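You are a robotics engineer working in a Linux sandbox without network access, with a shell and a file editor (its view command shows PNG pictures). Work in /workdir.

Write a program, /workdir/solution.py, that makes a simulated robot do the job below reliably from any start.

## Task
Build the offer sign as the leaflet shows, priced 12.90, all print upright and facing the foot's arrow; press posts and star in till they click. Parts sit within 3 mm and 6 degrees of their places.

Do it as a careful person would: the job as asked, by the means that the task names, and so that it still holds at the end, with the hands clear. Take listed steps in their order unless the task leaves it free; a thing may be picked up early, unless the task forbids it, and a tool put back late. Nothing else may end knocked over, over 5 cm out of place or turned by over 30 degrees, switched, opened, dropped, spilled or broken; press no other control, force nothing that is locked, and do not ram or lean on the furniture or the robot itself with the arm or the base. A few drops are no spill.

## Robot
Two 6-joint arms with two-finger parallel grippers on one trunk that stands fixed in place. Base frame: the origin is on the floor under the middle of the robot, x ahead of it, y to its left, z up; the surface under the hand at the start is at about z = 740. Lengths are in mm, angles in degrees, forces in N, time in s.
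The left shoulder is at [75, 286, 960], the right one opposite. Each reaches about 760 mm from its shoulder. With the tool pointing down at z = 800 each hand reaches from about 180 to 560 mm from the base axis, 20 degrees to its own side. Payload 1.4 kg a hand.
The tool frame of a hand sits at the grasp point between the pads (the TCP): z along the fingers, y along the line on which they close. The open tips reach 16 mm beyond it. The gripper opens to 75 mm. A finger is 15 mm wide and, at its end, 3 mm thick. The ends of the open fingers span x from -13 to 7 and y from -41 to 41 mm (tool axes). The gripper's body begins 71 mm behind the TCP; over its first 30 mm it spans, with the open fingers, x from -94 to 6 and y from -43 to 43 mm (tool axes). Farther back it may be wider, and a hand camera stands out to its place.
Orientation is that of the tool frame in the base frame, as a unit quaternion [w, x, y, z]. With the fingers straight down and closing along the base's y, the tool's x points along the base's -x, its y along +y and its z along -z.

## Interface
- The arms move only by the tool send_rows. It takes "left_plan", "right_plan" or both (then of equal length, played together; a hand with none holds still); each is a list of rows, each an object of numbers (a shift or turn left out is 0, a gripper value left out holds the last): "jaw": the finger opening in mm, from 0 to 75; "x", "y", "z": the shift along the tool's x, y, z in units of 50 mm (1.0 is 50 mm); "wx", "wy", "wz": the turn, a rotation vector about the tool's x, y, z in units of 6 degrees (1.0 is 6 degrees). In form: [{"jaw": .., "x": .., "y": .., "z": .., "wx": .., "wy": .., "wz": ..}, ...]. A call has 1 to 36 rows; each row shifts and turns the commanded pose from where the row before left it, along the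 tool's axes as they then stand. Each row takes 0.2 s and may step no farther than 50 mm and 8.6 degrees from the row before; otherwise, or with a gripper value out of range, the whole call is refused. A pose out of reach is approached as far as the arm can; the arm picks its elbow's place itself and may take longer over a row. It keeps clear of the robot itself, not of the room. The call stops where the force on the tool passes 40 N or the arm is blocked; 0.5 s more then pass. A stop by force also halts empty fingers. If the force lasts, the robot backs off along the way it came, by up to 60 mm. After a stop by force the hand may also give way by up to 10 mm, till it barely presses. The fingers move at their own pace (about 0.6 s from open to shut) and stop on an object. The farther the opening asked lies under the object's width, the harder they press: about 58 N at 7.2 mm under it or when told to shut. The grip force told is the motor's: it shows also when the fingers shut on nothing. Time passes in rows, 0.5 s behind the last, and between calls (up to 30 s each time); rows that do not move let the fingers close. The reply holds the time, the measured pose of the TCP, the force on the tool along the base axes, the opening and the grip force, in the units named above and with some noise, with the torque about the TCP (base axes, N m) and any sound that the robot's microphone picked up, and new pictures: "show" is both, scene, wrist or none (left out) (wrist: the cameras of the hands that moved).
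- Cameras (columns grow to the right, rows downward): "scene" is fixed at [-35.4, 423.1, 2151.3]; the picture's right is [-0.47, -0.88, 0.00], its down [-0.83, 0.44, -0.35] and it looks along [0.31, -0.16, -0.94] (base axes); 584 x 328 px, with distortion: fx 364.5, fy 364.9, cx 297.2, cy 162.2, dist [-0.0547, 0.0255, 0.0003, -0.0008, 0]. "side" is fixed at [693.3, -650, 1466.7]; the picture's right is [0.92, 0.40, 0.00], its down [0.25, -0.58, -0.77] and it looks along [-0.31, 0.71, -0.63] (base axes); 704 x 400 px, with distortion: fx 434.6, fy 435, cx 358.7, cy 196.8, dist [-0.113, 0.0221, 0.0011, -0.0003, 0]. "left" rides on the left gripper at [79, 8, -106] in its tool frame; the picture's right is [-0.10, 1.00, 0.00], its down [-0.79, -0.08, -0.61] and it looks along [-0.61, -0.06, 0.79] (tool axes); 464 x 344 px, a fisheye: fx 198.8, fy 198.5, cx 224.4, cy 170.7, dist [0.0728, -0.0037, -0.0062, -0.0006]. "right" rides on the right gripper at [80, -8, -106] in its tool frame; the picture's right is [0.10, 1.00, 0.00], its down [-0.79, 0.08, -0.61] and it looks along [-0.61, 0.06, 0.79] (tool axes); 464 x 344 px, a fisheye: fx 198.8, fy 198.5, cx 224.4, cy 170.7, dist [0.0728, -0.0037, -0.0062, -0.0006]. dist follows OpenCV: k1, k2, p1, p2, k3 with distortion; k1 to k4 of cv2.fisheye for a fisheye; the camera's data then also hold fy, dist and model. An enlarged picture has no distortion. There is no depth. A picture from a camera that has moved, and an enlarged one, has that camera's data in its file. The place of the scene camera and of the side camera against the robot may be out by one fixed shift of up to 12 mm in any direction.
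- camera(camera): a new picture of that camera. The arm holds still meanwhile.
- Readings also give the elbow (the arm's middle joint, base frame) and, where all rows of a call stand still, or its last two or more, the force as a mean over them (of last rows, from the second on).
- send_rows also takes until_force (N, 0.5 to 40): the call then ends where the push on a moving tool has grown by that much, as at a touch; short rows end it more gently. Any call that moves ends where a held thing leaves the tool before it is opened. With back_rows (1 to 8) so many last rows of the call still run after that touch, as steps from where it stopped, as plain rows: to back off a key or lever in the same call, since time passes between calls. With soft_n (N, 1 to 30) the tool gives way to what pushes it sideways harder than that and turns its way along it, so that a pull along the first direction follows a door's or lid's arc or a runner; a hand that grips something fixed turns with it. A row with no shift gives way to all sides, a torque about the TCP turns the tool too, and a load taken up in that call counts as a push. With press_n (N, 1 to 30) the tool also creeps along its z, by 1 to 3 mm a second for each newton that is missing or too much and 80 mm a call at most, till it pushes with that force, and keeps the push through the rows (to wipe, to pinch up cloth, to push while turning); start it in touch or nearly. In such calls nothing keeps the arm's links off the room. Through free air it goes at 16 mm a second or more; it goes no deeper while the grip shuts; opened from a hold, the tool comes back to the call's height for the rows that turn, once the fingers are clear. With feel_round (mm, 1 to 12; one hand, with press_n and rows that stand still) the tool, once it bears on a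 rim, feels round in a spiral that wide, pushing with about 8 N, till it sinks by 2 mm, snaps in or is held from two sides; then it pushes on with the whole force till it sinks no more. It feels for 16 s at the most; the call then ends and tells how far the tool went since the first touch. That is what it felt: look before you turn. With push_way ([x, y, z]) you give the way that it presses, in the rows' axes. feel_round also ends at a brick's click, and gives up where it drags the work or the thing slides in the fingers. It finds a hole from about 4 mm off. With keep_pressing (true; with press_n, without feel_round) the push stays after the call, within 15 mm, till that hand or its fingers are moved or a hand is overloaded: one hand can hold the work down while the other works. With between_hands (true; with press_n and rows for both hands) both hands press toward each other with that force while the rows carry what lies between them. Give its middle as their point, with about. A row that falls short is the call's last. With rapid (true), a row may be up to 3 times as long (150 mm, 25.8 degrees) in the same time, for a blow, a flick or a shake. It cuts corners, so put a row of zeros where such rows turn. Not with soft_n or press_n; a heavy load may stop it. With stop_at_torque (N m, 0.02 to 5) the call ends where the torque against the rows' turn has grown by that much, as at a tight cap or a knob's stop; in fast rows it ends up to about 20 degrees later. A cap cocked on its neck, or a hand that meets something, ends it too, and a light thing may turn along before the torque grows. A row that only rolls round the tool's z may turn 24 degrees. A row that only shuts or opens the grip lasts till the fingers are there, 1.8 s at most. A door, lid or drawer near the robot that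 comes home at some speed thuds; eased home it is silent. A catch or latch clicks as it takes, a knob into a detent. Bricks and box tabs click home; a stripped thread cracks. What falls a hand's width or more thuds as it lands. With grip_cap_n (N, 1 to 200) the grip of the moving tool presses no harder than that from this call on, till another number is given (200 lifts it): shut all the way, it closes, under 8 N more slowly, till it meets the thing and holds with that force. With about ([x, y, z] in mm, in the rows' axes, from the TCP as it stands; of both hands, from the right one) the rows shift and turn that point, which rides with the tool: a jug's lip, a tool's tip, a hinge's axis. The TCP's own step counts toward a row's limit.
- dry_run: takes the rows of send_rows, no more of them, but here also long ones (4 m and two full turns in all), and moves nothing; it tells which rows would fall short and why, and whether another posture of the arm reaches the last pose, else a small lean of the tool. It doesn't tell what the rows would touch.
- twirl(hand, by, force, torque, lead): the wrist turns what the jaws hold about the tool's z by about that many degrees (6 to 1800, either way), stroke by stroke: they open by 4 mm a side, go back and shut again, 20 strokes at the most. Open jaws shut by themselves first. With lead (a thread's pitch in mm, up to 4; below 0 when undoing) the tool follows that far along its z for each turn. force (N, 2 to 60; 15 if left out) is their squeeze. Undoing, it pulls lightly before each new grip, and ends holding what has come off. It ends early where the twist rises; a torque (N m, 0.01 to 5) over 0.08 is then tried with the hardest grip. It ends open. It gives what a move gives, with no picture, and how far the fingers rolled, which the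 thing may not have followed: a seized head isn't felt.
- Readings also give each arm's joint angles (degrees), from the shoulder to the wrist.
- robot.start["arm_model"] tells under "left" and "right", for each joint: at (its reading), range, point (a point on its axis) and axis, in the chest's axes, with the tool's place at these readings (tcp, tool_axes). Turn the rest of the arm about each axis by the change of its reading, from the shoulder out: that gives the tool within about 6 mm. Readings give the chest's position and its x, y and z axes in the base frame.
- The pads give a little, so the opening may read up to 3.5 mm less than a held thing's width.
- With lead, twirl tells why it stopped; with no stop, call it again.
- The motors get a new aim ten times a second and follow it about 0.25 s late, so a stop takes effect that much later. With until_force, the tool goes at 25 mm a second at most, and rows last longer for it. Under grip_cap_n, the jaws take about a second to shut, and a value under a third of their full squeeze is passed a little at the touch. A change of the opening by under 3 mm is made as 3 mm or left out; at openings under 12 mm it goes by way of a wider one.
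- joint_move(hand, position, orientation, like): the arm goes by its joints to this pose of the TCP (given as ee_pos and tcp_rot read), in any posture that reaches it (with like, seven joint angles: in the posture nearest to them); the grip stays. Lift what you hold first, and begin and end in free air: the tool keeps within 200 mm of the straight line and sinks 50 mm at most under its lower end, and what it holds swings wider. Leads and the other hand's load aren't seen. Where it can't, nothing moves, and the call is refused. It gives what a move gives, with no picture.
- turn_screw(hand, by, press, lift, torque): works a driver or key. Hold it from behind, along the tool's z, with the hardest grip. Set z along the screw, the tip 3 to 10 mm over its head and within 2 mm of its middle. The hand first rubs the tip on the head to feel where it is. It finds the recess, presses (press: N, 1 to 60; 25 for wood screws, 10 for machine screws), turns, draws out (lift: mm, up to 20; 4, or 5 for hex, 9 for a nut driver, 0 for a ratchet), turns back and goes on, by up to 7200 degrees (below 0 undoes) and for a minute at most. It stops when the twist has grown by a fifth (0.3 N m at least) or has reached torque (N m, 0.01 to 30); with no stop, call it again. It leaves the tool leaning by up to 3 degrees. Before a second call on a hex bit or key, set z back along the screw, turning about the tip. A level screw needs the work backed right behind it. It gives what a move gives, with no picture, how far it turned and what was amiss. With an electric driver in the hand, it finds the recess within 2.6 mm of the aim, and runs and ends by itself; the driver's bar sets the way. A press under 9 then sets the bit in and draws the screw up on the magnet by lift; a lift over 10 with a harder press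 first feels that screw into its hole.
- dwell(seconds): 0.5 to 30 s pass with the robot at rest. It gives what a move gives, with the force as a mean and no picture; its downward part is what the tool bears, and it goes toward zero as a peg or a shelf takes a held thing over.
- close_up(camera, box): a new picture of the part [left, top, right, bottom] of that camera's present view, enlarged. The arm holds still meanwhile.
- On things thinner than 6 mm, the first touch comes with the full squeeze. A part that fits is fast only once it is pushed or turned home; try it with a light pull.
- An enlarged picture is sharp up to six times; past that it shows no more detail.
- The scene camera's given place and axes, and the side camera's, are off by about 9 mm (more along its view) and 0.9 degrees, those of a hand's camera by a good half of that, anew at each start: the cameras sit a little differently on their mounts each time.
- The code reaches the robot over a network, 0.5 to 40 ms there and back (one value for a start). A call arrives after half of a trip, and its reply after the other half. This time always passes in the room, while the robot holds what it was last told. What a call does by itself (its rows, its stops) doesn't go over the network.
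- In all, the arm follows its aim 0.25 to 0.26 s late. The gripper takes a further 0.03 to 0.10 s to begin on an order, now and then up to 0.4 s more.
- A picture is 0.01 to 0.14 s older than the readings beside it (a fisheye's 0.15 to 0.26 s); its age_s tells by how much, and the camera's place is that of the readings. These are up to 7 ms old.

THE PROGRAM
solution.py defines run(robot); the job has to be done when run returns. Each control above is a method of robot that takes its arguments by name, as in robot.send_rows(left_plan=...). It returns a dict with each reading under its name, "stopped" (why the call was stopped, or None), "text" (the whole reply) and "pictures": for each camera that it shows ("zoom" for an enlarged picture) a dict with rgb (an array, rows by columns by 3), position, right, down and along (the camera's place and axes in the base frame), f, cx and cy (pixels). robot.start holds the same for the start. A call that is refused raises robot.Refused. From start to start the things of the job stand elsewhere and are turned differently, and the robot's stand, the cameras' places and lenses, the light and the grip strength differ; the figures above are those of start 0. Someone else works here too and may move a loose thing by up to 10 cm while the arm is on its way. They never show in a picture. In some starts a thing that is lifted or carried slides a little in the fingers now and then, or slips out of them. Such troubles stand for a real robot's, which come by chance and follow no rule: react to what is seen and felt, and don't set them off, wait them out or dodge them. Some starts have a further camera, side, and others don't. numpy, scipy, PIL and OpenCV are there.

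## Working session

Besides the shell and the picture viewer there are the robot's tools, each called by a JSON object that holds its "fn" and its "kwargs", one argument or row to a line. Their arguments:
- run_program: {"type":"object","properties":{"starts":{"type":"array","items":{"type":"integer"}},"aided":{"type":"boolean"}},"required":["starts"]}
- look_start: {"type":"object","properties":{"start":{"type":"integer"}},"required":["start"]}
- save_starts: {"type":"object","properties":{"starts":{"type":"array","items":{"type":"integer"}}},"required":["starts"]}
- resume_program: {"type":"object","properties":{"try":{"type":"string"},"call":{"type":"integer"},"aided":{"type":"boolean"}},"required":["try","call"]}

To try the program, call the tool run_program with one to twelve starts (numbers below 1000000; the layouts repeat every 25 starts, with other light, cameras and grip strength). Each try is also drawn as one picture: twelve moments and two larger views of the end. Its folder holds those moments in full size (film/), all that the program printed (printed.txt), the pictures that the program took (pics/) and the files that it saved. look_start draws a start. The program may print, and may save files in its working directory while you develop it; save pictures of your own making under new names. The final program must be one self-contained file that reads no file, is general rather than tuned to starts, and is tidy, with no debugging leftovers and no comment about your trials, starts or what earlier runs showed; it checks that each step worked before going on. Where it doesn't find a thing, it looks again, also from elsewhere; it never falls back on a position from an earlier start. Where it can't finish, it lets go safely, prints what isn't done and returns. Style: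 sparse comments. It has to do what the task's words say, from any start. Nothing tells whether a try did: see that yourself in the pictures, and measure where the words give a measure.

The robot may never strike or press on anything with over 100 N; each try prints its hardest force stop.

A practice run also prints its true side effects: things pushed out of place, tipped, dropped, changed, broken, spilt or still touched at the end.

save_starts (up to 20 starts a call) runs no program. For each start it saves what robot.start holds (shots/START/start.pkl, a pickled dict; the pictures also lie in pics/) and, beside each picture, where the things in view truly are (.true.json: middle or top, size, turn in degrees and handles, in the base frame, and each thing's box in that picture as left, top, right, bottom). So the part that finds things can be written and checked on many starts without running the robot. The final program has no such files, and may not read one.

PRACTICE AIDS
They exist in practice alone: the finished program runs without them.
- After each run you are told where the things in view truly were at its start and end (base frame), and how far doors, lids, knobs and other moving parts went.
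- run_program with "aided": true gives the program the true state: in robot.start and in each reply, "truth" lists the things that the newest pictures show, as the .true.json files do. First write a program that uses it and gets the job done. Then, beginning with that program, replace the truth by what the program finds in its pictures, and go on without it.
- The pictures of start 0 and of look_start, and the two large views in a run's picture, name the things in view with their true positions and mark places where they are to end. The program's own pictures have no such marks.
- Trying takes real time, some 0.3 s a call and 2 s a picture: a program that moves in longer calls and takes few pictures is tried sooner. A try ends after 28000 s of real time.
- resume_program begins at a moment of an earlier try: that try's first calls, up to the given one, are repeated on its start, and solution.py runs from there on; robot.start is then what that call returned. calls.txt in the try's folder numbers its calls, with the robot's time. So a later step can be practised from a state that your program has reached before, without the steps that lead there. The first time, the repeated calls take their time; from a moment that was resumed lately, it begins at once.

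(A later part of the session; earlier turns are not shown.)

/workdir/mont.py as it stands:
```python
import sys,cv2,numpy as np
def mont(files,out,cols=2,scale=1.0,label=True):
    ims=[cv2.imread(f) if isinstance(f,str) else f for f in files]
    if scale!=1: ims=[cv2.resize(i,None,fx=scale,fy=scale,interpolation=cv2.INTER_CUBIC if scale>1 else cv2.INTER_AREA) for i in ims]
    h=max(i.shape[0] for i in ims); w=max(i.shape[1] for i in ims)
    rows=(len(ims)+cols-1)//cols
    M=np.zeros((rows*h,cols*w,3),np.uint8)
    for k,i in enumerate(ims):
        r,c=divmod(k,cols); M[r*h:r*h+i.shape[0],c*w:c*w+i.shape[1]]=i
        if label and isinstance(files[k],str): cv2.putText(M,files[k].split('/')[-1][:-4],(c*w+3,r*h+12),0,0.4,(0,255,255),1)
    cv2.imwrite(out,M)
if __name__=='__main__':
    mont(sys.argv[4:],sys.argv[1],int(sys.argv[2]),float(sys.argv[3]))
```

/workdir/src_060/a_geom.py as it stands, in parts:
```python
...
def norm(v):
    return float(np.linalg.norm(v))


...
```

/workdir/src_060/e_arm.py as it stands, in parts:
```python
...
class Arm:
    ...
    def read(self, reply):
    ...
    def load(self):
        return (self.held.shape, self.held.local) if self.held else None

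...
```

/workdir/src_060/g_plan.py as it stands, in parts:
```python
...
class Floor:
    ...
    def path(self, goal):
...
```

{"fn": "run_program", "kwargs": {
  "starts": [266,275,277,278,281,284,287,289,292,294,296,298]
}}

```text
start 266: the program ran to its end; ended at 2164 s after 1221 calls; force stops 0; side effects: none; picture: runs/060_start266/film.png
truly, at the start (base frame, mm): sign foot middle [551.0, 130.0, 757.0], turned 0.0 degrees; name slat middle [606.0, 352.0, 769.0], turned -90.0 degrees; header slat middle [661.0, 351.0, 769.0], turned -90.0 degrees; price cassette middle [472.0, 335.0, 778.0], turned -75.0 degrees; figure nine tile middle [390.0, -143.0, 780.0], turned -90.0 degrees; figure one tile middle [390.0, -283.0, 780.0], turned -90.0 degrees; figure zero tile middle [454.0, -143.0, 780.0], turned -90.0 degrees; figure two tile middle [454.0, -213.0, 780.0], turned -90.0 degrees; top rail middle [358.0, 99.0, 749.0], turned 108.0 degrees; sign post middle [582.0, -397.0, 846.0], turned -127.0 degrees; sign post middle [630.0, -333.0, 846.0], turned -127.0 degrees; sale star middle [551.0, 352.0, 788.0], turned -90.0 degrees; figure five tile middle [390.0, -213.0, 780.0], turned -90.0 degrees; tile block middle [422.0, -213.0, 751.0], turned -90.0 degrees; figure seven tile middle [454.0, -283.0, 780.0], turned -90.0 degrees; slat block middle [606.0, 352.0, 750.0], turned -90.0 degrees
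truly, at the end (base frame, mm): sign foot middle [461.0, 65.0, 757.0], turned -74.0 degrees; name slat middle [461.0, 65.0, 795.0], turned -74.0 degrees; header slat middle [461.0, 65.0, 913.0], turned -74.0 degrees; price cassette middle [460.0, 65.0, 854.0], turned -74.0 degrees; figure nine tile middle [467.0, 41.0, 856.0], turned -75.0 degrees; figure one tile middle [443.0, 128.0, 856.0], turned -74.0 degrees; figure zero tile middle [478.0, 1.0, 856.0], turned -74.0 degrees; figure two tile middle [454.0, 88.0, 856.0], turned -74.0 degrees; top rail middle [460.0, 64.0, 945.0], turned 106.0 degrees; sign post middle [432.0, 167.0, 851.0], turned -76.0 degrees; sign post middle [490.0, -37.0, 851.0], turned -74.0 degrees; sale star middle [460.0, 64.0, 983.0], turned -74.0 degrees
The sign is built.

start 275: the program ran to its end; ended at 1200 s after 637 calls; force stops 0; side effects: none; picture: runs/060_start275/film.png
truly, at the start (base frame, mm): sign foot middle [600.0, -85.0, 757.0], turned -161.0 degrees; name slat middle [457.0, 279.0, 769.0], turned -62.0 degrees; header slat middle [506.0, 306.0, 769.0], turned -62.0 degrees; price cassette middle [270.0, 434.0, 778.0], turned -92.0 degrees; figure nine tile middle [259.0, -129.0, 780.0], turned -76.0 degrees; figure one tile middle [293.0, -265.0, 780.0], turned -76.0 degrees; figure zero tile middle [321.0, -113.0, 780.0], turned -76.0 degrees; figure two tile middle [338.0, -181.0, 780.0], turned -76.0 degrees; top rail middle [384.0, 67.0, 749.0], turned -12.0 degrees; sign post middle [521.0, -327.0, 846.0], turned -121.0 degrees; sign post middle [563.0, -258.0, 846.0], turned -121.0 degrees; sale star middle [409.0, 253.0, 788.0], turned -62.0 degrees; figure five tile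 middle [276.0, -197.0, 780.0], turned -76.0 degrees; figure seven tile middle [355.0, -249.0, 780.0], turned -76.0 degrees; tile block middle [307.0, -189.0, 751.0], turned -76.0 degrees; post block middle [542.0, -292.0, 757.0], turned -121.0 degrees
truly, at the end (base frame, mm): sign foot middle [336.0, 14.0, 757.0], turned -160.0 degrees; name slat middle [336.0, 15.0, 795.0], turned -160.0 degrees; header slat middle [336.0, 14.0, 913.0], turned -160.0 degrees; price cassette middle [337.0, 14.0, 854.0], turned -160.0 degrees; figure nine tile middle [314.0, 6.0, 856.0], turned -160.0 degrees; figure one tile middle [399.0, 37.0, 856.0], turned -160.0 degrees; figure zero tile middle [275.0, -10.0, 856.0], turned -160.0 degrees; figure two tile middle [359.0, 22.0, 856.0], turned -160.0 degrees; top rail middle [337.0, 15.0, 945.0], turned 20.0 degrees; sign post middle [436.0, 51.0, 851.0], turned 20.0 degrees; sign post middle [237.0, -22.0, 851.0], turned 20.0 degrees; sale star middle [337.0, 15.0, 983.0], turned -160.0 degrees; end cap middle [299.0, -632.0, 751.0], turned -178.0 degrees
The sign is built.

start 277: the program ran to its end; ended at 1190 s after 647 calls; force stops 0; side effects: none; picture: runs/060_start277/film.png
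truly, at the start (base frame, mm): sign foot middle [467.0, 113.0, 757.0], turned 90.0 degrees; name slat middle [504.0, 426.0, 769.0], turned -100.0 degrees; header slat middle [558.0, 416.0, 769.0], turned -100.0 degrees; price cassette middle [357.0, 371.0, 778.0], turned -90.0 degrees; figure nine tile middle [443.0, -175.0, 780.0], turned -77.0 degrees; figure one tile middle [475.0, -311.0, 780.0], turned -77.0 degrees; figure zero tile middle [505.0, -160.0, 780.0], turned -77.0 degrees; figure two tile middle [521.0, -228.0, 780.0], turned -77.0 degrees; top rail middle [331.0, 98.0, 749.0], turned 79.0 degrees; sign post middle [669.0, -281.0, 846.0], turned -89.0 degrees; sign post middle [668.0, -201.0, 846.0], turned -89.0 degrees; sale star middle [449.0, 435.0, 788.0], turned -100.0 degrees; end cap middle [349.0, -632.0, 751.0], turned -178.0 degrees; end cap middle [409.0, -632.0, 751.0], turned -178.0 degrees; figure five tile middle [459.0, -243.0, 780.0], turned -77.0 degrees; slat block middle [504.0, 426.0, 750.0], turned -100.0 degrees
truly, at the end (base frame, mm): sign foot middle [350.0, 53.0, 757.0], turned 89.0 degrees; name slat middle [351.0, 53.0, 795.0], turned 89.0 degrees; header slat middle [351.0, 53.0, 913.0], turned 89.0 degrees; price cassette middle [350.0, 52.0, 854.0], turned 89.0 degrees; figure nine tile middle [350.0, 76.0, 856.0], turned 90.0 degrees; figure one tile middle [349.0, -14.0, 856.0], turned 89.0 degrees; figure zero tile middle [351.0, 119.0, 856.0], turned 90.0 degrees; figure two tile middle [350.0, 28.0, 856.0], turned 89.0 degrees; top rail middle [350.0, 52.0, 945.0], turned 89.0 degrees; sign post middle [349.0, -53.0, 851.0], turned -91.0 degrees; sign post middle [352.0, 159.0, 851.0], turned -91.0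 degrees; sale star middle [350.0, 52.0, 983.0], turned 89.0 degrees
The sign is built.

start 278: the program ran to its end; ended at 1112 s after 603 calls; force stops 0; side effects: none; picture: runs/060_start278/film.png
truly, at the start (base frame, mm): sign foot middle [529.0, 158.0, 757.0], turned -24.0 degrees; name slat middle [547.0, 434.0, 769.0], turned -70.0 degrees; header slat middle [598.0, 452.0, 769.0], turned -70.0 degrees; price cassette middle [378.0, 407.0, 778.0], turned -76.0 degrees; figure nine tile middle [400.0, -184.0, 780.0], turned -79.0 degrees; figure one tile middle [427.0, -322.0, 780.0], turned -79.0 degrees; figure zero tile middle [463.0, -172.0, 780.0], turned -79.0 degrees; figure two tile middle [476.0, -241.0, 780.0], turned -79.0 degrees; top rail middle [637.0, -144.0, 749.0], turned -106.0 degrees; sign post middle [737.0, -314.0, 846.0], turned -99.0 degrees; sign post middle [749.0, -235.0, 846.0], turned -99.0 degrees; sale star middle [495.0, 415.0, 788.0], turned -70.0 degrees; figure five tile middle [413.0, -253.0, 780.0], turned -79.0 degrees; figure seven tile middle [490.0, -309.0, 780.0], turned -79.0 degrees; end cap middle [399.0, -632.0, 751.0], turned -178.0 degrees; tile block middle [445.0, -247.0, 751.0], turned -79.0 degrees
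truly, at the end (base frame, mm): sign foot middle [393.0, 51.0, 757.0], turned -78.0 degrees; name slat middle [393.0, 51.0, 795.0], turned -78.0 degrees; header slat middle [393.0, 50.0, 913.0], turned -78.0 degrees; price cassette middle [393.0, 51.0, 854.0], turned -78.0 degrees; figure nine tile middle [397.0, 28.0, 856.0], turned -78.0 degrees; figure one tile middle [380.0, 117.0, 856.0], turned -78.0 degrees; figure zero tile middle [406.0, -14.0, 856.0], turned -78.0 degrees; figure two tile middle [388.0, 75.0, 856.0], turned -78.0 degrees; top rail middle [393.0, 52.0, 945.0], turned -78.0 degrees; sign post middle [372.0, 155.0, 851.0], turned -78.0 degrees; sign post middle [415.0, -53.0, 851.0], turned -78.0 degrees; sale star middle [393.0, 52.0, 983.0], turned -79.0 degrees
The sign is built.

start 281: the program ran to its end; ended at 1202 s after 670 calls; force stops 0; side effects: none; picture: runs/060_start281/film.png
truly, at the start (base frame, mm): sign foot middle [546.0, -121.0, 757.0], turned 163.0 degrees; name slat middle [554.0, 270.0, 769.0], turned -94.0 degrees; header slat middle [609.0, 267.0, 769.0], turned -94.0 degrees; price cassette middle [436.0, 280.0, 778.0], turned -95.0 degrees; figure nine tile middle [425.0, -261.0, 780.0], turned -92.0 degrees; figure one tile middle [419.0, -401.0, 780.0], turned -92.0 degrees; figure zero tile middle [488.0, -264.0, 780.0], turned -92.0 degrees; figure two tile middle [485.0, -334.0, 780.0], turned -92.0 degrees; top rail middle [526.0, 63.0, 749.0], turned 8.0 degrees; sign post middle [643.0, -470.0, 846.0], turned -129.0 degrees; sign post middle [693.0, -408.0, 846.0], turned -129.0 degrees; sale star middle [499.0, 274.0, 788.0], turned -94.0 degrees; figure five tile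 middle [422.0, -331.0, 780.0], turned -92.0 degrees; figure seven tile middle [482.0, -404.0, 780.0], turned -92.0 degrees; slat block middle [554.0, 270.0, 750.0], turned -94.0 degrees; tile block middle [454.0, -332.0, 751.0], turned -92.0 degrees
truly, at the end (base frame, mm): sign foot middle [433.0, 18.0, 757.0], turned -73.0 degrees; name slat middle [433.0, 19.0, 795.0], turned -73.0 degrees; header slat middle [432.0, 19.0, 913.0], turned -73.0 degrees; price cassette middle [432.0, 18.0, 854.0], turned -73.0 degrees; figure nine tile middle [439.0, -5.0, 856.0], turned -73.0 degrees; figure one tile middle [412.0, 82.0, 856.0], turned -72.0 degrees; figure zero tile middle [452.0, -46.0, 856.0], turned -72.0 degrees; figure two tile middle [425.0, 41.0, 856.0], turned -73.0 degrees; top rail middle [432.0, 18.0, 945.0], turned -73.0 degrees; sign post middle [401.0, 119.0, 851.0], turned -73.0 degrees; sign post middle [464.0, -83.0, 851.0], turned -73.0 degrees; sale star middle [432.0, 18.0, 983.0], turned -72.0 degrees
The sign is built.

start 284: the program ran to its end; ended at 1179 s after 654 calls; force stops 0; side effects: none; picture: runs/060_start284/film.png
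truly, at the start (base frame, mm): sign foot middle [540.0, 65.0, 757.0], turned 58.0 degrees; name slat middle [478.0, 427.0, 769.0], turned -65.0 degrees; header slat middle [528.0, 450.0, 769.0], turned -65.0 degrees; price cassette middle [304.0, 296.0, 778.0], turned -84.0 degrees; figure nine tile middle [400.0, -184.0, 780.0], turned -62.0 degrees; figure one tile middle [465.0, -308.0, 780.0], turned -62.0 degrees; figure zero tile middle [457.0, -154.0, 780.0], turned -62.0 degrees; figure two tile middle [490.0, -216.0, 780.0], turned -62.0 degrees; top rail middle [385.0, 120.0, 749.0], turned -91.0 degrees; sign post middle [748.0, -204.0, 846.0], turned -58.0 degrees; sign post middle [705.0, -137.0, 846.0], turned -58.0 degrees; sale star middle [428.0, 404.0, 788.0], turned -65.0 degrees; end cap middle [349.0, -632.0, 751.0], turned -178.0 degrees; end cap middle [409.0, -632.0, 751.0], turned -178.0 degrees; figure five tile middle [433.0, -246.0, 780.0], turned -62.0 degrees; figure seven tile middle [522.0, -278.0, 780.0], turned -62.0 degrees
truly, at the end (base frame, mm): sign foot middle [384.0, 65.0, 757.0], turned -29.0 degrees; name slat middle [384.0, 65.0, 795.0], turned -29.0 degrees; header slat middle [385.0, 65.0, 913.0], turned -29.0 degrees; price cassette middle [384.0, 64.0, 854.0], turned -29.0 degrees; figure nine tile middle [405.0, 52.0, 856.0], turned -29.0 degrees; figure one tile middle [325.0, 96.0, 856.0], turned -29.0 degrees; figure zero tile middle [442.0, 32.0, 856.0], turned -29.0 degrees; figure two tile middle [363.0, 75.0, 856.0], turned -29.0 degrees; top rail middle [384.0, 65.0, 945.0], turned -29.0 degrees; sign post middle [291.0, 115.0, 851.0], turned -28.0 degrees; sign post middle [477.0, 14.0, 851.0], turned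 -28.0 degrees; sale star middle [384.0, 65.0, 983.0], turned -28.0 degrees
The sign is built.

start 287: the program ran to its end; ended at 1340 s after 739 calls; force stops 0; side effects: none; picture: runs/060_start287/film.png
truly, at the start (base frame, mm): sign foot middle [723.0, -119.0, 757.0], turned 173.0 degrees; name slat middle [495.0, 272.0, 769.0], turned -85.0 degrees; header slat middle [550.0, 278.0, 769.0], turned -85.0 degrees; price cassette middle [376.0, 324.0, 778.0], turned -95.0 degrees; figure nine tile middle [385.0, -121.0, 780.0], turned -89.0 degrees; figure one tile middle [388.0, -261.0, 780.0], turned -89.0 degrees; figure zero tile middle [449.0, -120.0, 780.0], turned -89.0 degrees; figure two tile middle [450.0, -190.0, 780.0], turned -89.0 degrees; top rail middle [399.0, 44.0, 749.0], turned 173.0 degrees; sign post middle [590.0, -434.0, 846.0], turned -64.0 degrees; sign post middle [555.0, -362.0, 846.0], turned -64.0 degrees; sale star middle [441.0, 267.0, 788.0], turned -85.0 degrees; figure five tile middle [386.0, -191.0, 780.0], turned -89.0 degrees; figure seven tile middle [452.0, -260.0, 780.0], turned -89.0 degrees; tile block middle [418.0, -191.0, 751.0], turned -89.0 degrees; slat block middle [495.0, 272.0, 750.0], turned -85.0 degrees
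truly, at the end (base frame, mm): sign foot middle [399.0, 56.0, 757.0], turned 163.0 degrees; name slat middle [399.0, 56.0, 795.0], turned 163.0 degrees; header slat middle [399.0, 55.0, 913.0], turned 163.0 degrees; price cassette middle [399.0, 55.0, 854.0], turned 163.0 degrees; figure nine tile middle [377.0, 62.0, 856.0], turned 164.0 degrees; figure one tile middle [463.0, 36.0, 856.0], turned 163.0 degrees; figure zero tile middle [335.0, 74.0, 856.0], turned 163.0 degrees; figure two tile middle [423.0, 48.0, 856.0], turned 163.0 degrees; top rail middle [399.0, 56.0, 945.0], turned 163.0 degrees; sign post middle [501.0, 25.0, 851.0], turned -17.0 degrees; sign post middle [298.0, 86.0, 851.0], turned -18.0 degrees; sale star middle [399.0, 56.0, 983.0], turned 164.0 degrees
The sign is built.

start 289: the program ran to its end; ended at 1293 s after 730 calls; force stops 0; side effects: none; picture: runs/060_start289/film.png
truly, at the start (base frame, mm): sign foot middle [496.0, 90.0, 757.0], turned 2.0 degrees; name slat middle [437.0, 437.0, 769.0], turned -67.0 degrees; header slat middle [487.0, 458.0, 769.0], turned -67.0 degrees; price cassette middle [254.0, 402.0, 778.0], turned -95.0 degrees; figure nine tile middle [336.0, -175.0, 780.0], turned -93.0 degrees; figure one tile middle [328.0, -315.0, 780.0], turned -93.0 degrees; figure zero tile middle [400.0, -179.0, 780.0], turned -93.0 degrees; figure two tile middle [396.0, -249.0, 780.0], turned -93.0 degrees; top rail middle [284.0, 13.0, 749.0], turned 105.0 degrees; sign post middle [506.0, -305.0, 846.0], turned -82.0 degrees; sign post middle [494.0, -226.0, 846.0], turned -82.0 degrees; sale star middle [387.0, 415.0, 788.0], turned -67.0 degrees; figure five tile middle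 [332.0, -245.0, 780.0], turned -93.0 degrees; tile block middle [364.0, -247.0, 751.0], turned -93.0 degrees; figure seven tile middle [391.0, -319.0, 780.0], turned -93.0 degrees; slat block middle [437.0, 437.0, 750.0], turned -67.0 degrees
truly, at the end (base frame, mm): sign foot middle [348.0, 81.0, 757.0], turned -111.0 degrees; name slat middle [348.0, 81.0, 795.0], turned -111.0 degrees; header slat middle [348.0, 80.0, 913.0], turned -111.0 degrees; price cassette middle [348.0, 82.0, 854.0], turned -111.0 degrees; figure nine tile middle [340.0, 59.0, 856.0], turned -111.0 degrees; figure one tile middle [371.0, 144.0, 856.0], turned -111.0 degrees; figure zero tile middle [324.0, 19.0, 856.0], turned -111.0 degrees; figure two tile middle [356.0, 104.0, 856.0], turned -111.0 degrees; top rail middle [348.0, 82.0, 945.0], turned 69.0 degrees; sign post middle [386.0, 180.0, 851.0], turned 69.0 degrees; sign post middle [310.0, -18.0, 851.0], turned -110.0 degrees; sale star middle [348.0, 82.0, 983.0], turned -111.0 degrees; end cap middle [299.0, -632.0, 751.0], turned -178.0 degrees
The sign is built.

start 292: the program ran to its end; ended at 1146 s after 635 calls; force stops 0; side effects: none; picture: runs/060_start292/film.png
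truly, at the start (base frame, mm): sign foot middle [503.0, 149.0, 757.0], turned 170.0 degrees; name slat middle [498.0, 397.0, 769.0], turned -80.0 degrees; header slat middle [553.0, 407.0, 769.0], turned -80.0 degrees; price cassette middle [283.0, 411.0, 778.0], turned -86.0 degrees; figure nine tile middle [301.0, -155.0, 780.0], turned -74.0 degrees; figure one tile middle [340.0, -290.0, 780.0], turned -74.0 degrees; figure zero tile middle [362.0, -137.0, 780.0], turned -74.0 degrees; figure two tile middle [382.0, -204.0, 780.0], turned -74.0 degrees; top rail middle [580.0, -40.0, 749.0], turned -169.0 degrees; sign post middle [578.0, -341.0, 846.0], turned -77.0 degrees; sign post middle [560.0, -264.0, 846.0], turned -77.0 degrees; sale star middle [444.0, 388.0, 788.0], turned -80.0 degrees; figure five tile middle [320.0, -223.0, 780.0], turned -74.0 degrees; tile block middle [351.0, -213.0, 751.0], turned -74.0 degrees; figure seven tile middle [402.0, -272.0, 780.0], turned -74.0 degrees; slat block middle [498.0, 397.0, 750.0], turned -80.0 degrees
truly, at the end (base frame, mm): sign foot middle [379.0, 15.0, 757.0], turned 160.0 degrees; name slat middle [378.0, 15.0, 795.0], turned 160.0 degrees; header slat middle [379.0, 16.0, 913.0], turned 160.0 degrees; price cassette middle [379.0, 15.0, 854.0], turned 160.0 degrees; figure nine tile middle [357.0, 23.0, 856.0], turned 160.0 degrees; figure one tile middle [441.0, -8.0, 856.0], turned 160.0 degrees; figure zero tile middle [317.0, 38.0, 856.0], turned 160.0 degrees; figure two tile middle [402.0, 7.0, 856.0], turned 160.0 degrees; top rail middle [378.0, 16.0, 945.0], turned 160.0 degrees; sign post middle [478.0, -22.0, 851.0], turned -20.0 degrees; sign post middle [279.0, 52.0, 851.0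], turned -20.0 degrees; sale star middle [378.0, 16.0, 983.0], turned 161.0 degrees
The sign is built.

start 294: the program ran to its end; ended at 1297 s after 716 calls; force stops 0; side effects: none; picture: runs/060_start294/film.png
truly, at the start (base frame, mm): sign foot middle [683.0, 18.0, 757.0], turned 1.0 degrees; name slat middle [494.0, 349.0, 769.0], turned -94.0 degrees; header slat middle [549.0, 345.0, 769.0], turned -94.0 degrees; price cassette middle [349.0, 419.0, 778.0], turned -93.0 degrees; figure nine tile middle [433.0, -135.0, 780.0], turned -119.0 degrees; figure one tile middle [365.0, -258.0, 780.0], turned -119.0 degrees; figure zero tile middle [489.0, -166.0, 780.0], turned -119.0 degrees; figure two tile middle [455.0, -227.0, 780.0], turned -119.0 degrees; top rail middle [447.0, 84.0, 749.0], turned -118.0 degrees; sign post middle [669.0, -328.0, 846.0], turned -102.0 degrees; sign post middle [685.0, -250.0, 846.0], turned -102.0 degrees; sale star middle [439.0, 353.0, 788.0], turned -94.0 degrees; figure seven tile middle [422.0, -288.0, 780.0], turned -119.0 degrees; end cap middle [399.0, -632.0, 751.0], turned -178.0 degrees; end cap middle [459.0, -632.0, 751.0], turned -178.0 degrees; slat block middle [494.0, 349.0, 750.0], turned -94.0 degrees
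truly, at the end (base frame, mm): sign foot middle [376.0, 32.0, 757.0], turned -111.0 degrees; name slat middle [376.0, 32.0, 795.0], turned -111.0 degrees; header slat middle [377.0, 32.0, 913.0], turned -111.0 degrees; price cassette middle [376.0, 32.0, 854.0], turned -111.0 degrees; figure nine tile middle [368.0, 9.0, 856.0], turned -112.0 degrees; figure one tile middle [400.0, 94.0, 856.0], turned -111.0 degrees; figure zero tile middle [353.0, -31.0, 856.0], turned -111.0 degrees; figure two tile middle [385.0, 54.0, 856.0], turned -111.0 degrees; top rail middle [376.0, 32.0, 945.0], turned -111.0 degrees; sign post middle [413.0, 131.0, 851.0], turned -111.0 degrees; sign post middle [338.0, -68.0, 851.0], turned -112.0 degrees; sale star middle [376.0, 32.0, 983.0], turned -111.0 degrees
The sign is built.

start 296: the program ran to its end; ended at 1132 s after 649 calls; force stops 0; side effects: none; picture: runs/060_start296/film.png
truly, at the start (base frame, mm): sign foot middle [646.0, -44.0, 757.0], turned 177.0 degrees; name slat middle [494.0, 377.0, 769.0], turned -115.0 degrees; header slat middle [544.0, 353.0, 769.0], turned -115.0 degrees; price cassette middle [326.0, 404.0, 778.0], turned -86.0 degrees; figure nine tile middle [424.0, -149.0, 780.0], turned -100.0 degrees; figure one tile middle [401.0, -287.0, 780.0], turned -100.0 degrees; figure zero tile middle [487.0, -160.0, 780.0], turned -100.0 degrees; figure two tile middle [476.0, -229.0, 780.0], turned -100.0 degrees; top rail middle [303.0, -66.0, 749.0], turned -86.0 degrees; sign post middle [632.0, -292.0, 846.0], turned -127.0 degrees; sign post middle [680.0, -228.0, 846.0], turned -127.0 degrees; sale star middle [444.0, 400.0, 788.0], turned -115.0 degrees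; end cap middle [349.0, -632.0, 751.0], turned -178.0 degrees; end cap middle [409.0, -632.0, 751.0], turned -178.0 degrees; figure seven tile middle [464.0, -298.0, 780.0], turned -100.0 degrees; figure five tile middle [413.0, -218.0, 780.0], turned -100.0 degrees
truly, at the end (base frame, mm): sign foot middle [415.0, 43.0, 757.0], turned 152.0 degrees; name slat middle [415.0, 43.0, 795.0], turned 152.0 degrees; header slat middle [415.0, 43.0, 913.0], turned 152.0 degrees; price cassette middle [415.0, 43.0, 854.0], turned 152.0 degrees; figure nine tile middle [394.0, 54.0, 856.0], turned 152.0 degrees; figure one tile middle [474.0, 11.0, 856.0], turned 152.0 degrees; figure zero tile middle [356.0, 74.0, 856.0], turned 152.0 degrees; figure two tile middle [436.0, 31.0, 856.0], turned 152.0 degrees; top rail middle [415.0, 44.0, 945.0], turned -28.0 degrees; sign post middle [509.0, -7.0, 851.0], turned 152.0 degrees; sign post middle [322.0, 93.0, 851.0], turned -28.0 degrees; sale star middle [415.0, 44.0, 983.0], turned 152.0 degrees
The sign is built.

start 298: the program ran to its end; ended at 1153 s after 629 calls; force stops 0; side effects: none; picture: runs/060_start298/film.png
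truly, at the start (base frame, mm): sign foot middle [516.0, -21.0, 757.0], turned 107.0 degrees; name slat middle [481.0, 364.0, 769.0], turned -104.0 degrees; header slat middle [535.0, 350.0, 769.0], turned -104.0 degrees; price cassette middle [285.0, 273.0, 778.0], turned -100.0 degrees; figure nine tile middle [250.0, -163.0, 780.0], turned -85.0 degrees; figure one tile middle [262.0, -302.0, 780.0], turned -85.0 degrees; figure zero tile middle [313.0, -157.0, 780.0], turned -85.0 degrees; figure two tile middle [320.0, -227.0, 780.0], turned -85.0 degrees; top rail middle [326.0, -2.0, 749.0], turned 49.0 degrees; sign post middle [543.0, -341.0, 846.0], turned -125.0 degrees; sign post middle [588.0, -275.0, 846.0], turned -125.0 degrees; sale star middle [428.0, 377.0, 788.0], turned -104.0 degrees; figure five tile middle [256.0, -232.0, 780.0], turned -85.0 degrees; figure seven tile middle [326.0, -296.0, 780.0], turned -85.0 degrees; tile block middle [288.0, -229.0, 751.0], turned -85.0 degrees; post block middle [565.0, -308.0, 757.0], turned -125.0 degrees
truly, at the end (base frame, mm): sign foot middle [390.0, 36.0, 757.0], turned 138.0 degrees; name slat middle [390.0, 36.0, 795.0], turned 138.0 degrees; header slat middle [390.0, 36.0, 913.0], turned 138.0 degrees; price cassette middle [390.0, 36.0, 854.0], turned 138.0 degrees; figure nine tile middle [371.0, 51.0, 856.0], turned 138.0 degrees; figure one tile middle [440.0, -9.0, 856.0], turned 138.0 degrees; figure zero tile middle [341.0, 81.0, 856.0], turned 138.0 degrees; figure two tile middle [408.0, 20.0, 856.0], turned 138.0 degrees; top rail middle [389.0, 36.0, 945.0], turned 138.0 degrees; sign post middle [311.0, 107.0, 851.0], turned -42.0 degrees; sign post middle [469.0, -35.0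, 851.0], turned 138.0 degrees; sale star middle [389.0, 36.0, 983.0], turned 138.0 degrees; figure five tile middle [256.0, -232.0, 780.0], turned -85.0 degrees; figure seven tile middle [326.0, -296.0, 780.0], turned -85.0 degrees
The sign is built.
```

```bash
cd /workdir && cat > chk.py <<'EOF'
import numpy as np,sys
names='foot name header cassette nine one zero two rail post post star'.split()
want=dict(name=(0,795),header=(0,913),cassette=(0,854),nine=(24,856),one=(-66,856),zero=(66,856),two=(-24,856),rail=(0,945),post=(106,851),star=(0,983))
for line in sys.stdin:
    if not line.strip(): continue
    s,rest=line.split(':'); P=np.array([[float(v) for v in p.split()] for p in rest.split(';')]); a=np.radians(P[0,3]); worst=(0,''); wa=0
    for n,p in zip(names[1:],P[1:]):
        d=p[:2]-P[0,:2]; x,y=d@[np.cos(a),np.sin(a)],d@[-np.sin(a),np.cos(a)]
        if n=='post': x=abs(x)
        e=np.linalg.norm([x-want[n][0],y,p[2]-want[n][1]]); per=180 if n in('post','rail') else 360
        worst=max(worst,(round(e,1),n)); wa=max(wa,abs((p[3]-P[0,3]+per/2)%per-per/2))
    print(s,worst,wa)
EOF
python3 chk.py <<'EOF'
266: 461 65 757 -74; 461 65 795 -74; 461 65 913 -74; 460 65 854 -74; 467 41 856 -75; 443 128 856 -74; 478 1 856 -74; 454 88 856 -74; 460 64 945 106; 432 167 851 -76; 490 -37 851 -74; 460 64 983 -74
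275: 336 14 757 -160; 336 15 795 -160; 336 14 913 -160; 337 14 854 -160; 314 6 856 -160; 399 37 856 -160; 275 -10 856 -160; 359 22 856 -160; 337 15 945 20; 436 51 851 20; 237 -22 851 20; 337 15 983 -160
277: 350 53 757 89; 351 53 795 89; 351 53 913 89; 350 52 854 89; 350 76 856 90; 349 -14 856 89; 351 119 856 90; 350 28 856 89; 350 52 945 89; 349 -53 851 -91; 352 159 851 -91; 350 52 983 89
278: 393 51 757 -78; 393 51 795 -78; 393 50 913 -78; 393 51 854 -78; 397 28 856 -78; 380 117 856 -78; 406 -14 856 -78; 388 75 856 -78; 393 52 945 -78; 372 155 851 -78; 415 -53 851 -78; 393 52 983 -79
281: 433 18 757 -73; 433 19 795 -73; 432 19 913 -73; 432 18 854 -73; 439 -5 856 -73; 412 82 856 -72; 452 -46 856 -72; 425 41 856 -73; 432 18 945 -73; 401 119 851 -73; 464 -83 851 -73; 432 18 983 -72
284: 384 65 757 -29; 384 65 795 -29; 385 65 913 -29; 384 64 854 -29; 405 52 856 -29; 325 96 856 -29; 442 32 856 -29; 363 75 856 -29; 384 65 945 -29; 291 115 851 -28; 477 14 851 -28; 384 65 983 -28
287: 399 56 757 163; 399 56 795 163; 399 55 913 163; 399 55 854 163; 377 62 856 164; 463 36 856 163; 335 74 856 163; 423 48 856 163; 399 56 945 163; 501 25 851 -17; 298 86 851 -18; 399 56 983 164
289: 348 81 757 -111; 348 81 795 -111; 348 80 913 -111; 348 82 854 -111; 340 59 856 -111; 371 144 856 -111; 324 19 856 -111; 356 104 856 -111; 348 82 945 69; 386 180 851 69; 310 -18 851 -110; 348 82 983 -111
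292: 379 15 757 160; 378 15 795 160; 379 16 913 160; 379 15 854 160; 357 23 856 160; 441 -8 856 160; 317 38 856 160; 402 7 856 160; 378 16 945 160; 478 -22 851 -20; 279 52 851 -20; 378 16 983 161
294: 376 32 757 -111; 376 32 795 -111; 377 32 913 -111; 376 32 854 -111; 368 9 856 -112; 400 94 856 -111; 353 -31 856 -111; 385 54 856 -111; 376 32 945 -111; 413 131 851 -111; 338 -68 851 -112; 376 32 983 -111
296: 415 43 757 152; 415 43 795 152; 415 43 913 152; 415 43 854 152; 394 54 856 152; 474 11 856 152; 356 74 856 152; 436 31 856 152; 415 44 945 -28; 509 -7 851 152; 322 93 851 -28; 415 44 983 152
298: 390 36 757 138; 390 36 795 138; 390 36 913 138; 390 36 854 138; 371 51 856 138; 440 -9 856 138; 341 81 856 138; 408 20 856 138; 389 36 945 138; 311 107 851 -42; 469 -35 851 138; 389 36 983 138
EOF
head -5 runs/060_start266/calls.txt; for s in 266 275 277 278 281 284 287 289 292 294 296 298; do echo $s $(grep -ciE 'left the tool|thud|blocked|pop' runs/060_start$s/calls.txt); done; ls runs/060_start266 runs/060_start266/pics | head -30
```

```text
266 (np.float64(1.4), 'star') 2.0
275 (np.float64(1.8), 'zero') 0
277 (np.float64(1.1), 'two') 1.0
278 (np.float64(1.6), 'one') 1.0
281 (np.float64(1.9), 'one') 1.0
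284 (np.float64(1.6), 'two') 1.0
287 (np.float64(1.6), 'zero') 1.0
289 (np.float64(1.5), 'one') 1.0
292 (np.float64(1.4), 'star') 1.0
294 (np.float64(1.5), 'zero') 1.0
296 (np.float64(1.2), 'one') 0
298 (np.float64(1.6), 'nine') 0
1 0.8 s joint_move
2 7.4 s send_rows
3 8.1 s joint_move
4 14.6 s send_rows
5 14.6 s close_up
266 0
275 0
277 0
278 0
281 0
284 0
287 0
289 0
292 0
294 0
296 0
298 0
runs/060_start266:
calls.txt
film
film.png
pics
printed.txt
solution.py

runs/060_start266/pics:
000_left.json
000_left.png
000_right.json
000_right.png
000_scene.json
000_scene.png
000_side.json
000_side.png
007_zoom.json
007_zoom.png
008_zoom.json
008_zoom.png
009_zoom.json
009_zoom.png
010_zoom.json
010_zoom.png
014_zoom.json
014_zoom.png
017_zoom.json
017_zoom.png
022_zoom.json
```

View /workdir/runs/060_start266/film.png

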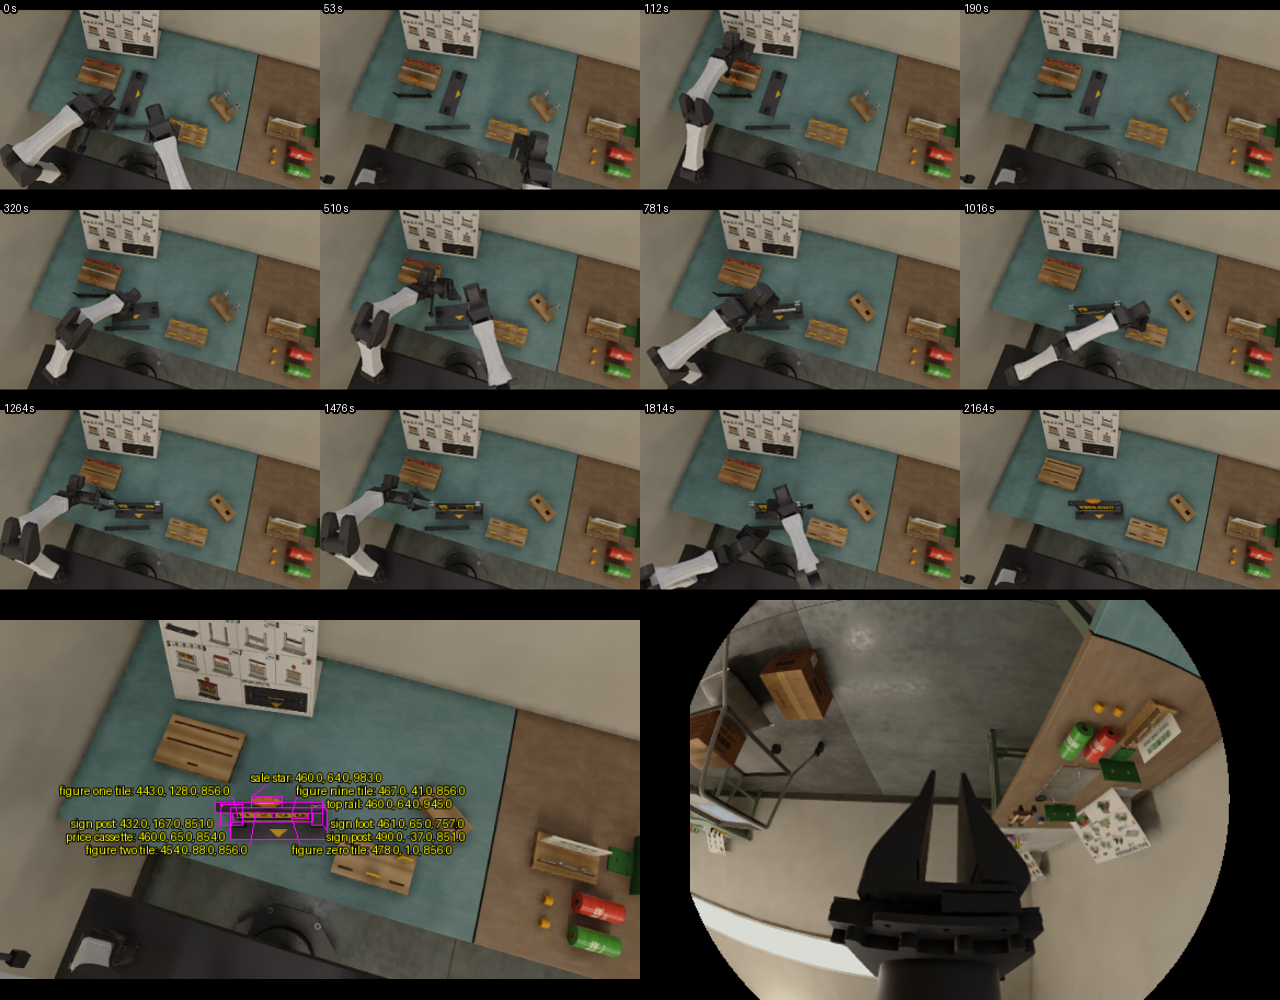

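```bash
cd /workdir && cat > rec.py <<'EOF'
import sys,glob,json,os
for d in sorted(glob.glob('runs/%s_start*'%sys.argv[1])):
    calls=open(d+'/calls.txt').read().splitlines(); z=[l.split() for l in calls if 'close_up' in l]
    fs=sorted(glob.glob(d+'/pics/*_zoom.json'),key=lambda f:int(os.path.basename(f).split('_')[0])); out=[]
    for k,f in enumerate(fs):
        if json.load(open(f))['position'][2]>1900: out.append((int(os.path.basename(f).split('_')[0]),z[k][1] if k<len(z) else '?'))
    print(d,len(calls),len(fs),len(z),out[::3])
EOF
python3 rec.py 060
```

```text
runs/060_start266 1221 276 276 []
runs/060_start275 637 155 155 [(7, '14.9'), (86, '135.1'), (136, '239.3')]
runs/060_start277 647 158 158 [(6, '11.3'), (80, '123.7'), (153, '257.1')]
runs/060_start278 603 149 149 []
runs/060_start281 670 160 160 []
runs/060_start284 654 156 156 []
runs/060_start287 739 176 176 []
runs/060_start289 730 171 171 []
runs/060_start292 635 154 154 [(7, '15.3'), (84, '139.9')]
runs/060_start294 716 166 166 []
runs/060_start296 649 154 154 [(7, '14.1'), (84, '137.4')]
runs/060_start298 629 150 150 []
```

```bash
cd /workdir && sed -i "s/json.load(open(f))\['position'\]\[2\]>1900/json.load(open(f))['position']==json.load(open(d+'\/pics\/000_scene.json'))['position']/" rec.py && python3 rec.py 060; python3 rec.py 052
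```

```text
runs/060_start266 1221 276 276 [(7, '14.6'), (80, '128.7'), (106, '190.2'), (109, '190.5'), (413, '757.8'), (416, '758.2'), (728, '1278.2')]
runs/060_start275 637 155 155 [(7, '14.9'), (86, '135.1'), (136, '239.3')]
runs/060_start277 647 158 158 [(6, '11.3'), (80, '123.7'), (153, '257.1')]
runs/060_start278 603 149 149 [(6, '10.6'), (84, '134.6')]
runs/060_start281 670 160 160 [(7, '11.6'), (82, '132.1')]
runs/060_start284 654 156 156 [(6, '12.0'), (80, '124.5')]
runs/060_start287 739 176 176 [(7, '12.3'), (81, '127.7')]
runs/060_start289 730 171 171 [(7, '14.7'), (80, '126.9'), (126, '228.6')]
runs/060_start292 635 154 154 [(7, '15.3'), (84, '139.9')]
runs/060_start294 716 166 166 [(6, '10.4'), (79, '121.8')]
runs/060_start296 649 154 154 [(7, '14.1'), (84, '137.4')]
runs/060_start298 629 150 150 [(7, '14.6'), (83, '137.7')]
runs/052_start13 858 204 204 [(7, '14.3'), (75, '123.6'), (107, '178.3'), (172, '293.7'), (206, '370.6'), (240, '447.0'), (273, '522.2'), (829, '1485.9')]
runs/052_start14 617 154 154 [(7, '14.3'), (80, '125.7')]
runs/052_start15 663 155 155 [(7, '12.6'), (81, '127.6')]
runs/052_start16 668 155 155 [(7, '14.5'), (80, '128.4'), (121, '219.6'), (679, '1231.2'), (687, '1246.4'), (694, '1261.4'), (701, '1277.3'), (708, '1292.7'), (715, '1307.2')]
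runs/052_start17 615 152 152 [(7, '14.2'), (86, '149.2')]
runs/052_start18 766 191 191 [(7, '12.1'), (81, '127.4'), (585, '1019.8'), (664, '1169.1'), (667, '1169.6')]
runs/052_start19 725 165 165 [(6, '12.2'), (80, '126.8')]
runs/052_start20 678 170 170 [(7, '13.7'), (82, '128.6'), (118, '188.9')]
runs/052_start21 635 157 157 [(7, '13.9'), (87, '142.3')]
runs/052_start22 683 161 161 [(7, '12.5'), (80, '122.1')]
runs/052_start23 653 168 168 [(7, '14.7'), (73, '119.8'), (97, '149.3'), (137, '219.6')]
runs/052_start24 677 159 159 [(7, '14.5'), (96, '151.9')]
```

```bash
cd /workdir && P=runs/060_start266/pics; ls $P/*_zoom.png | sed 's/.*\///; s/_zoom.png//' | sort -n | tr '\n' ' ' | cut -c1-1300; python3 mont.py v/m.png 4 0.8 $(ls $P/*_zoom.png | awk -F/ '{split($NF,a,"_"); n=a[1]+0; if ((n>=84&&n<=108)) print}' | head -8) $(ls $P/*_zoom.png | awk -F/ '{split($NF,a,"_"); n=a[1]+0; if ((n>=385&&n<=415)) print}' | tail -8)
```

```text
007 008 009 010 014 017 022 025 030 034 037 042 045 053 060 061 064 065 069 070 074 075 080 081 082 086 089 106 107 108 109 110 111 114 118 121 125 131 134 137 141 147 148 151 152 156 157 163 165 180 184 186 207 214 216 226 233 234 240 241 253 254 260 262 279 280 287 289 296 302 303 309 310 324 325 332 334 349 350 357 359 370 375 376 382 383 390 391 396 398 413 414 415 416 417 418 421 424 427 431 436 439 442 445 451 452 455 456 459 460 465 467 476 481 482 483 484 489 490 498 499 507 508 514 516 521 526 527 533 534 542 543 550 551 554 555 565 566 573 575 586 591 592 604 605 611 612 623 624 629 631 647 654 656 673 681 683 698 701 703 723 728 729 730 733 735 752 755 757 773 776 778 790 793 795 809 812 814 829 832 834 849 854 856 864 867 871 873 883 884 890 894 896 905 906 912 916 918 928 929 935 937 950 951 956 957 965 966 973 974 983 984 991 993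 998 1003 1004 1012 1013 1021 1022 1029 1030 1038 1039 1043 1044 1051 1052 1059 1060 1065 1066 1079 1080 1087 1089 1102 1105 1107 1118 1125 1126 1132 1133 1141 1142 1148 1150 1157 1162 1163 1164 1165 1170 1171 1179 1180 1188 1189 1194 1196 1216 1219 1221 1230 1236 1237 1242 1243 1248 1249 1257 1258 1275 1276 
```

View /workdir/v/m.png

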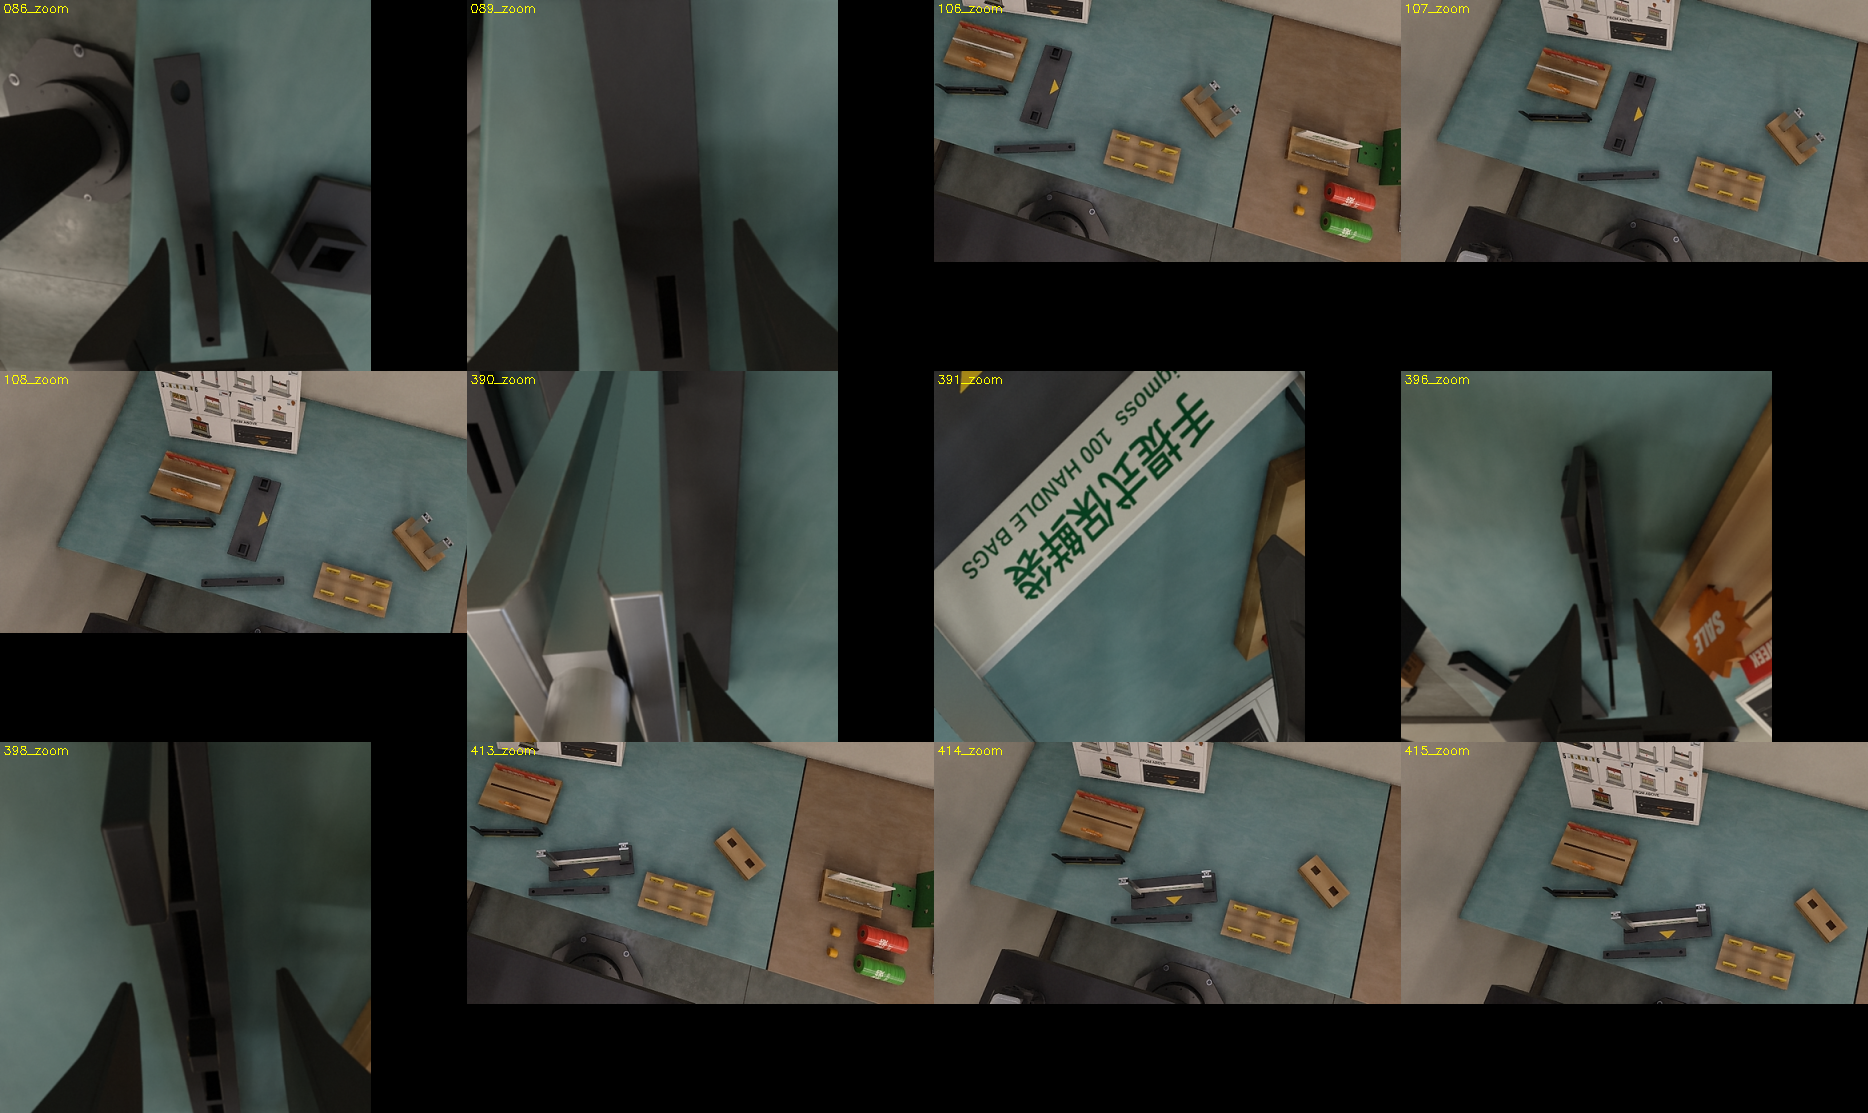

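```bash
cd /workdir && P=runs/060_start266/pics; python3 mont.py v/m.png 8 0.42 $(for n in 611 612 623 624 629 631 647 654 656 673 681 683 698 701 703 723 728 733 735 752 755 757 773 776 778 790 793 795 809 812 814 829 832 834 849 854 856 864 867 871 873 883 884 890 894 896 905 906; do echo $P/${n}_zoom.png; done)
```

```text
(no output)
```

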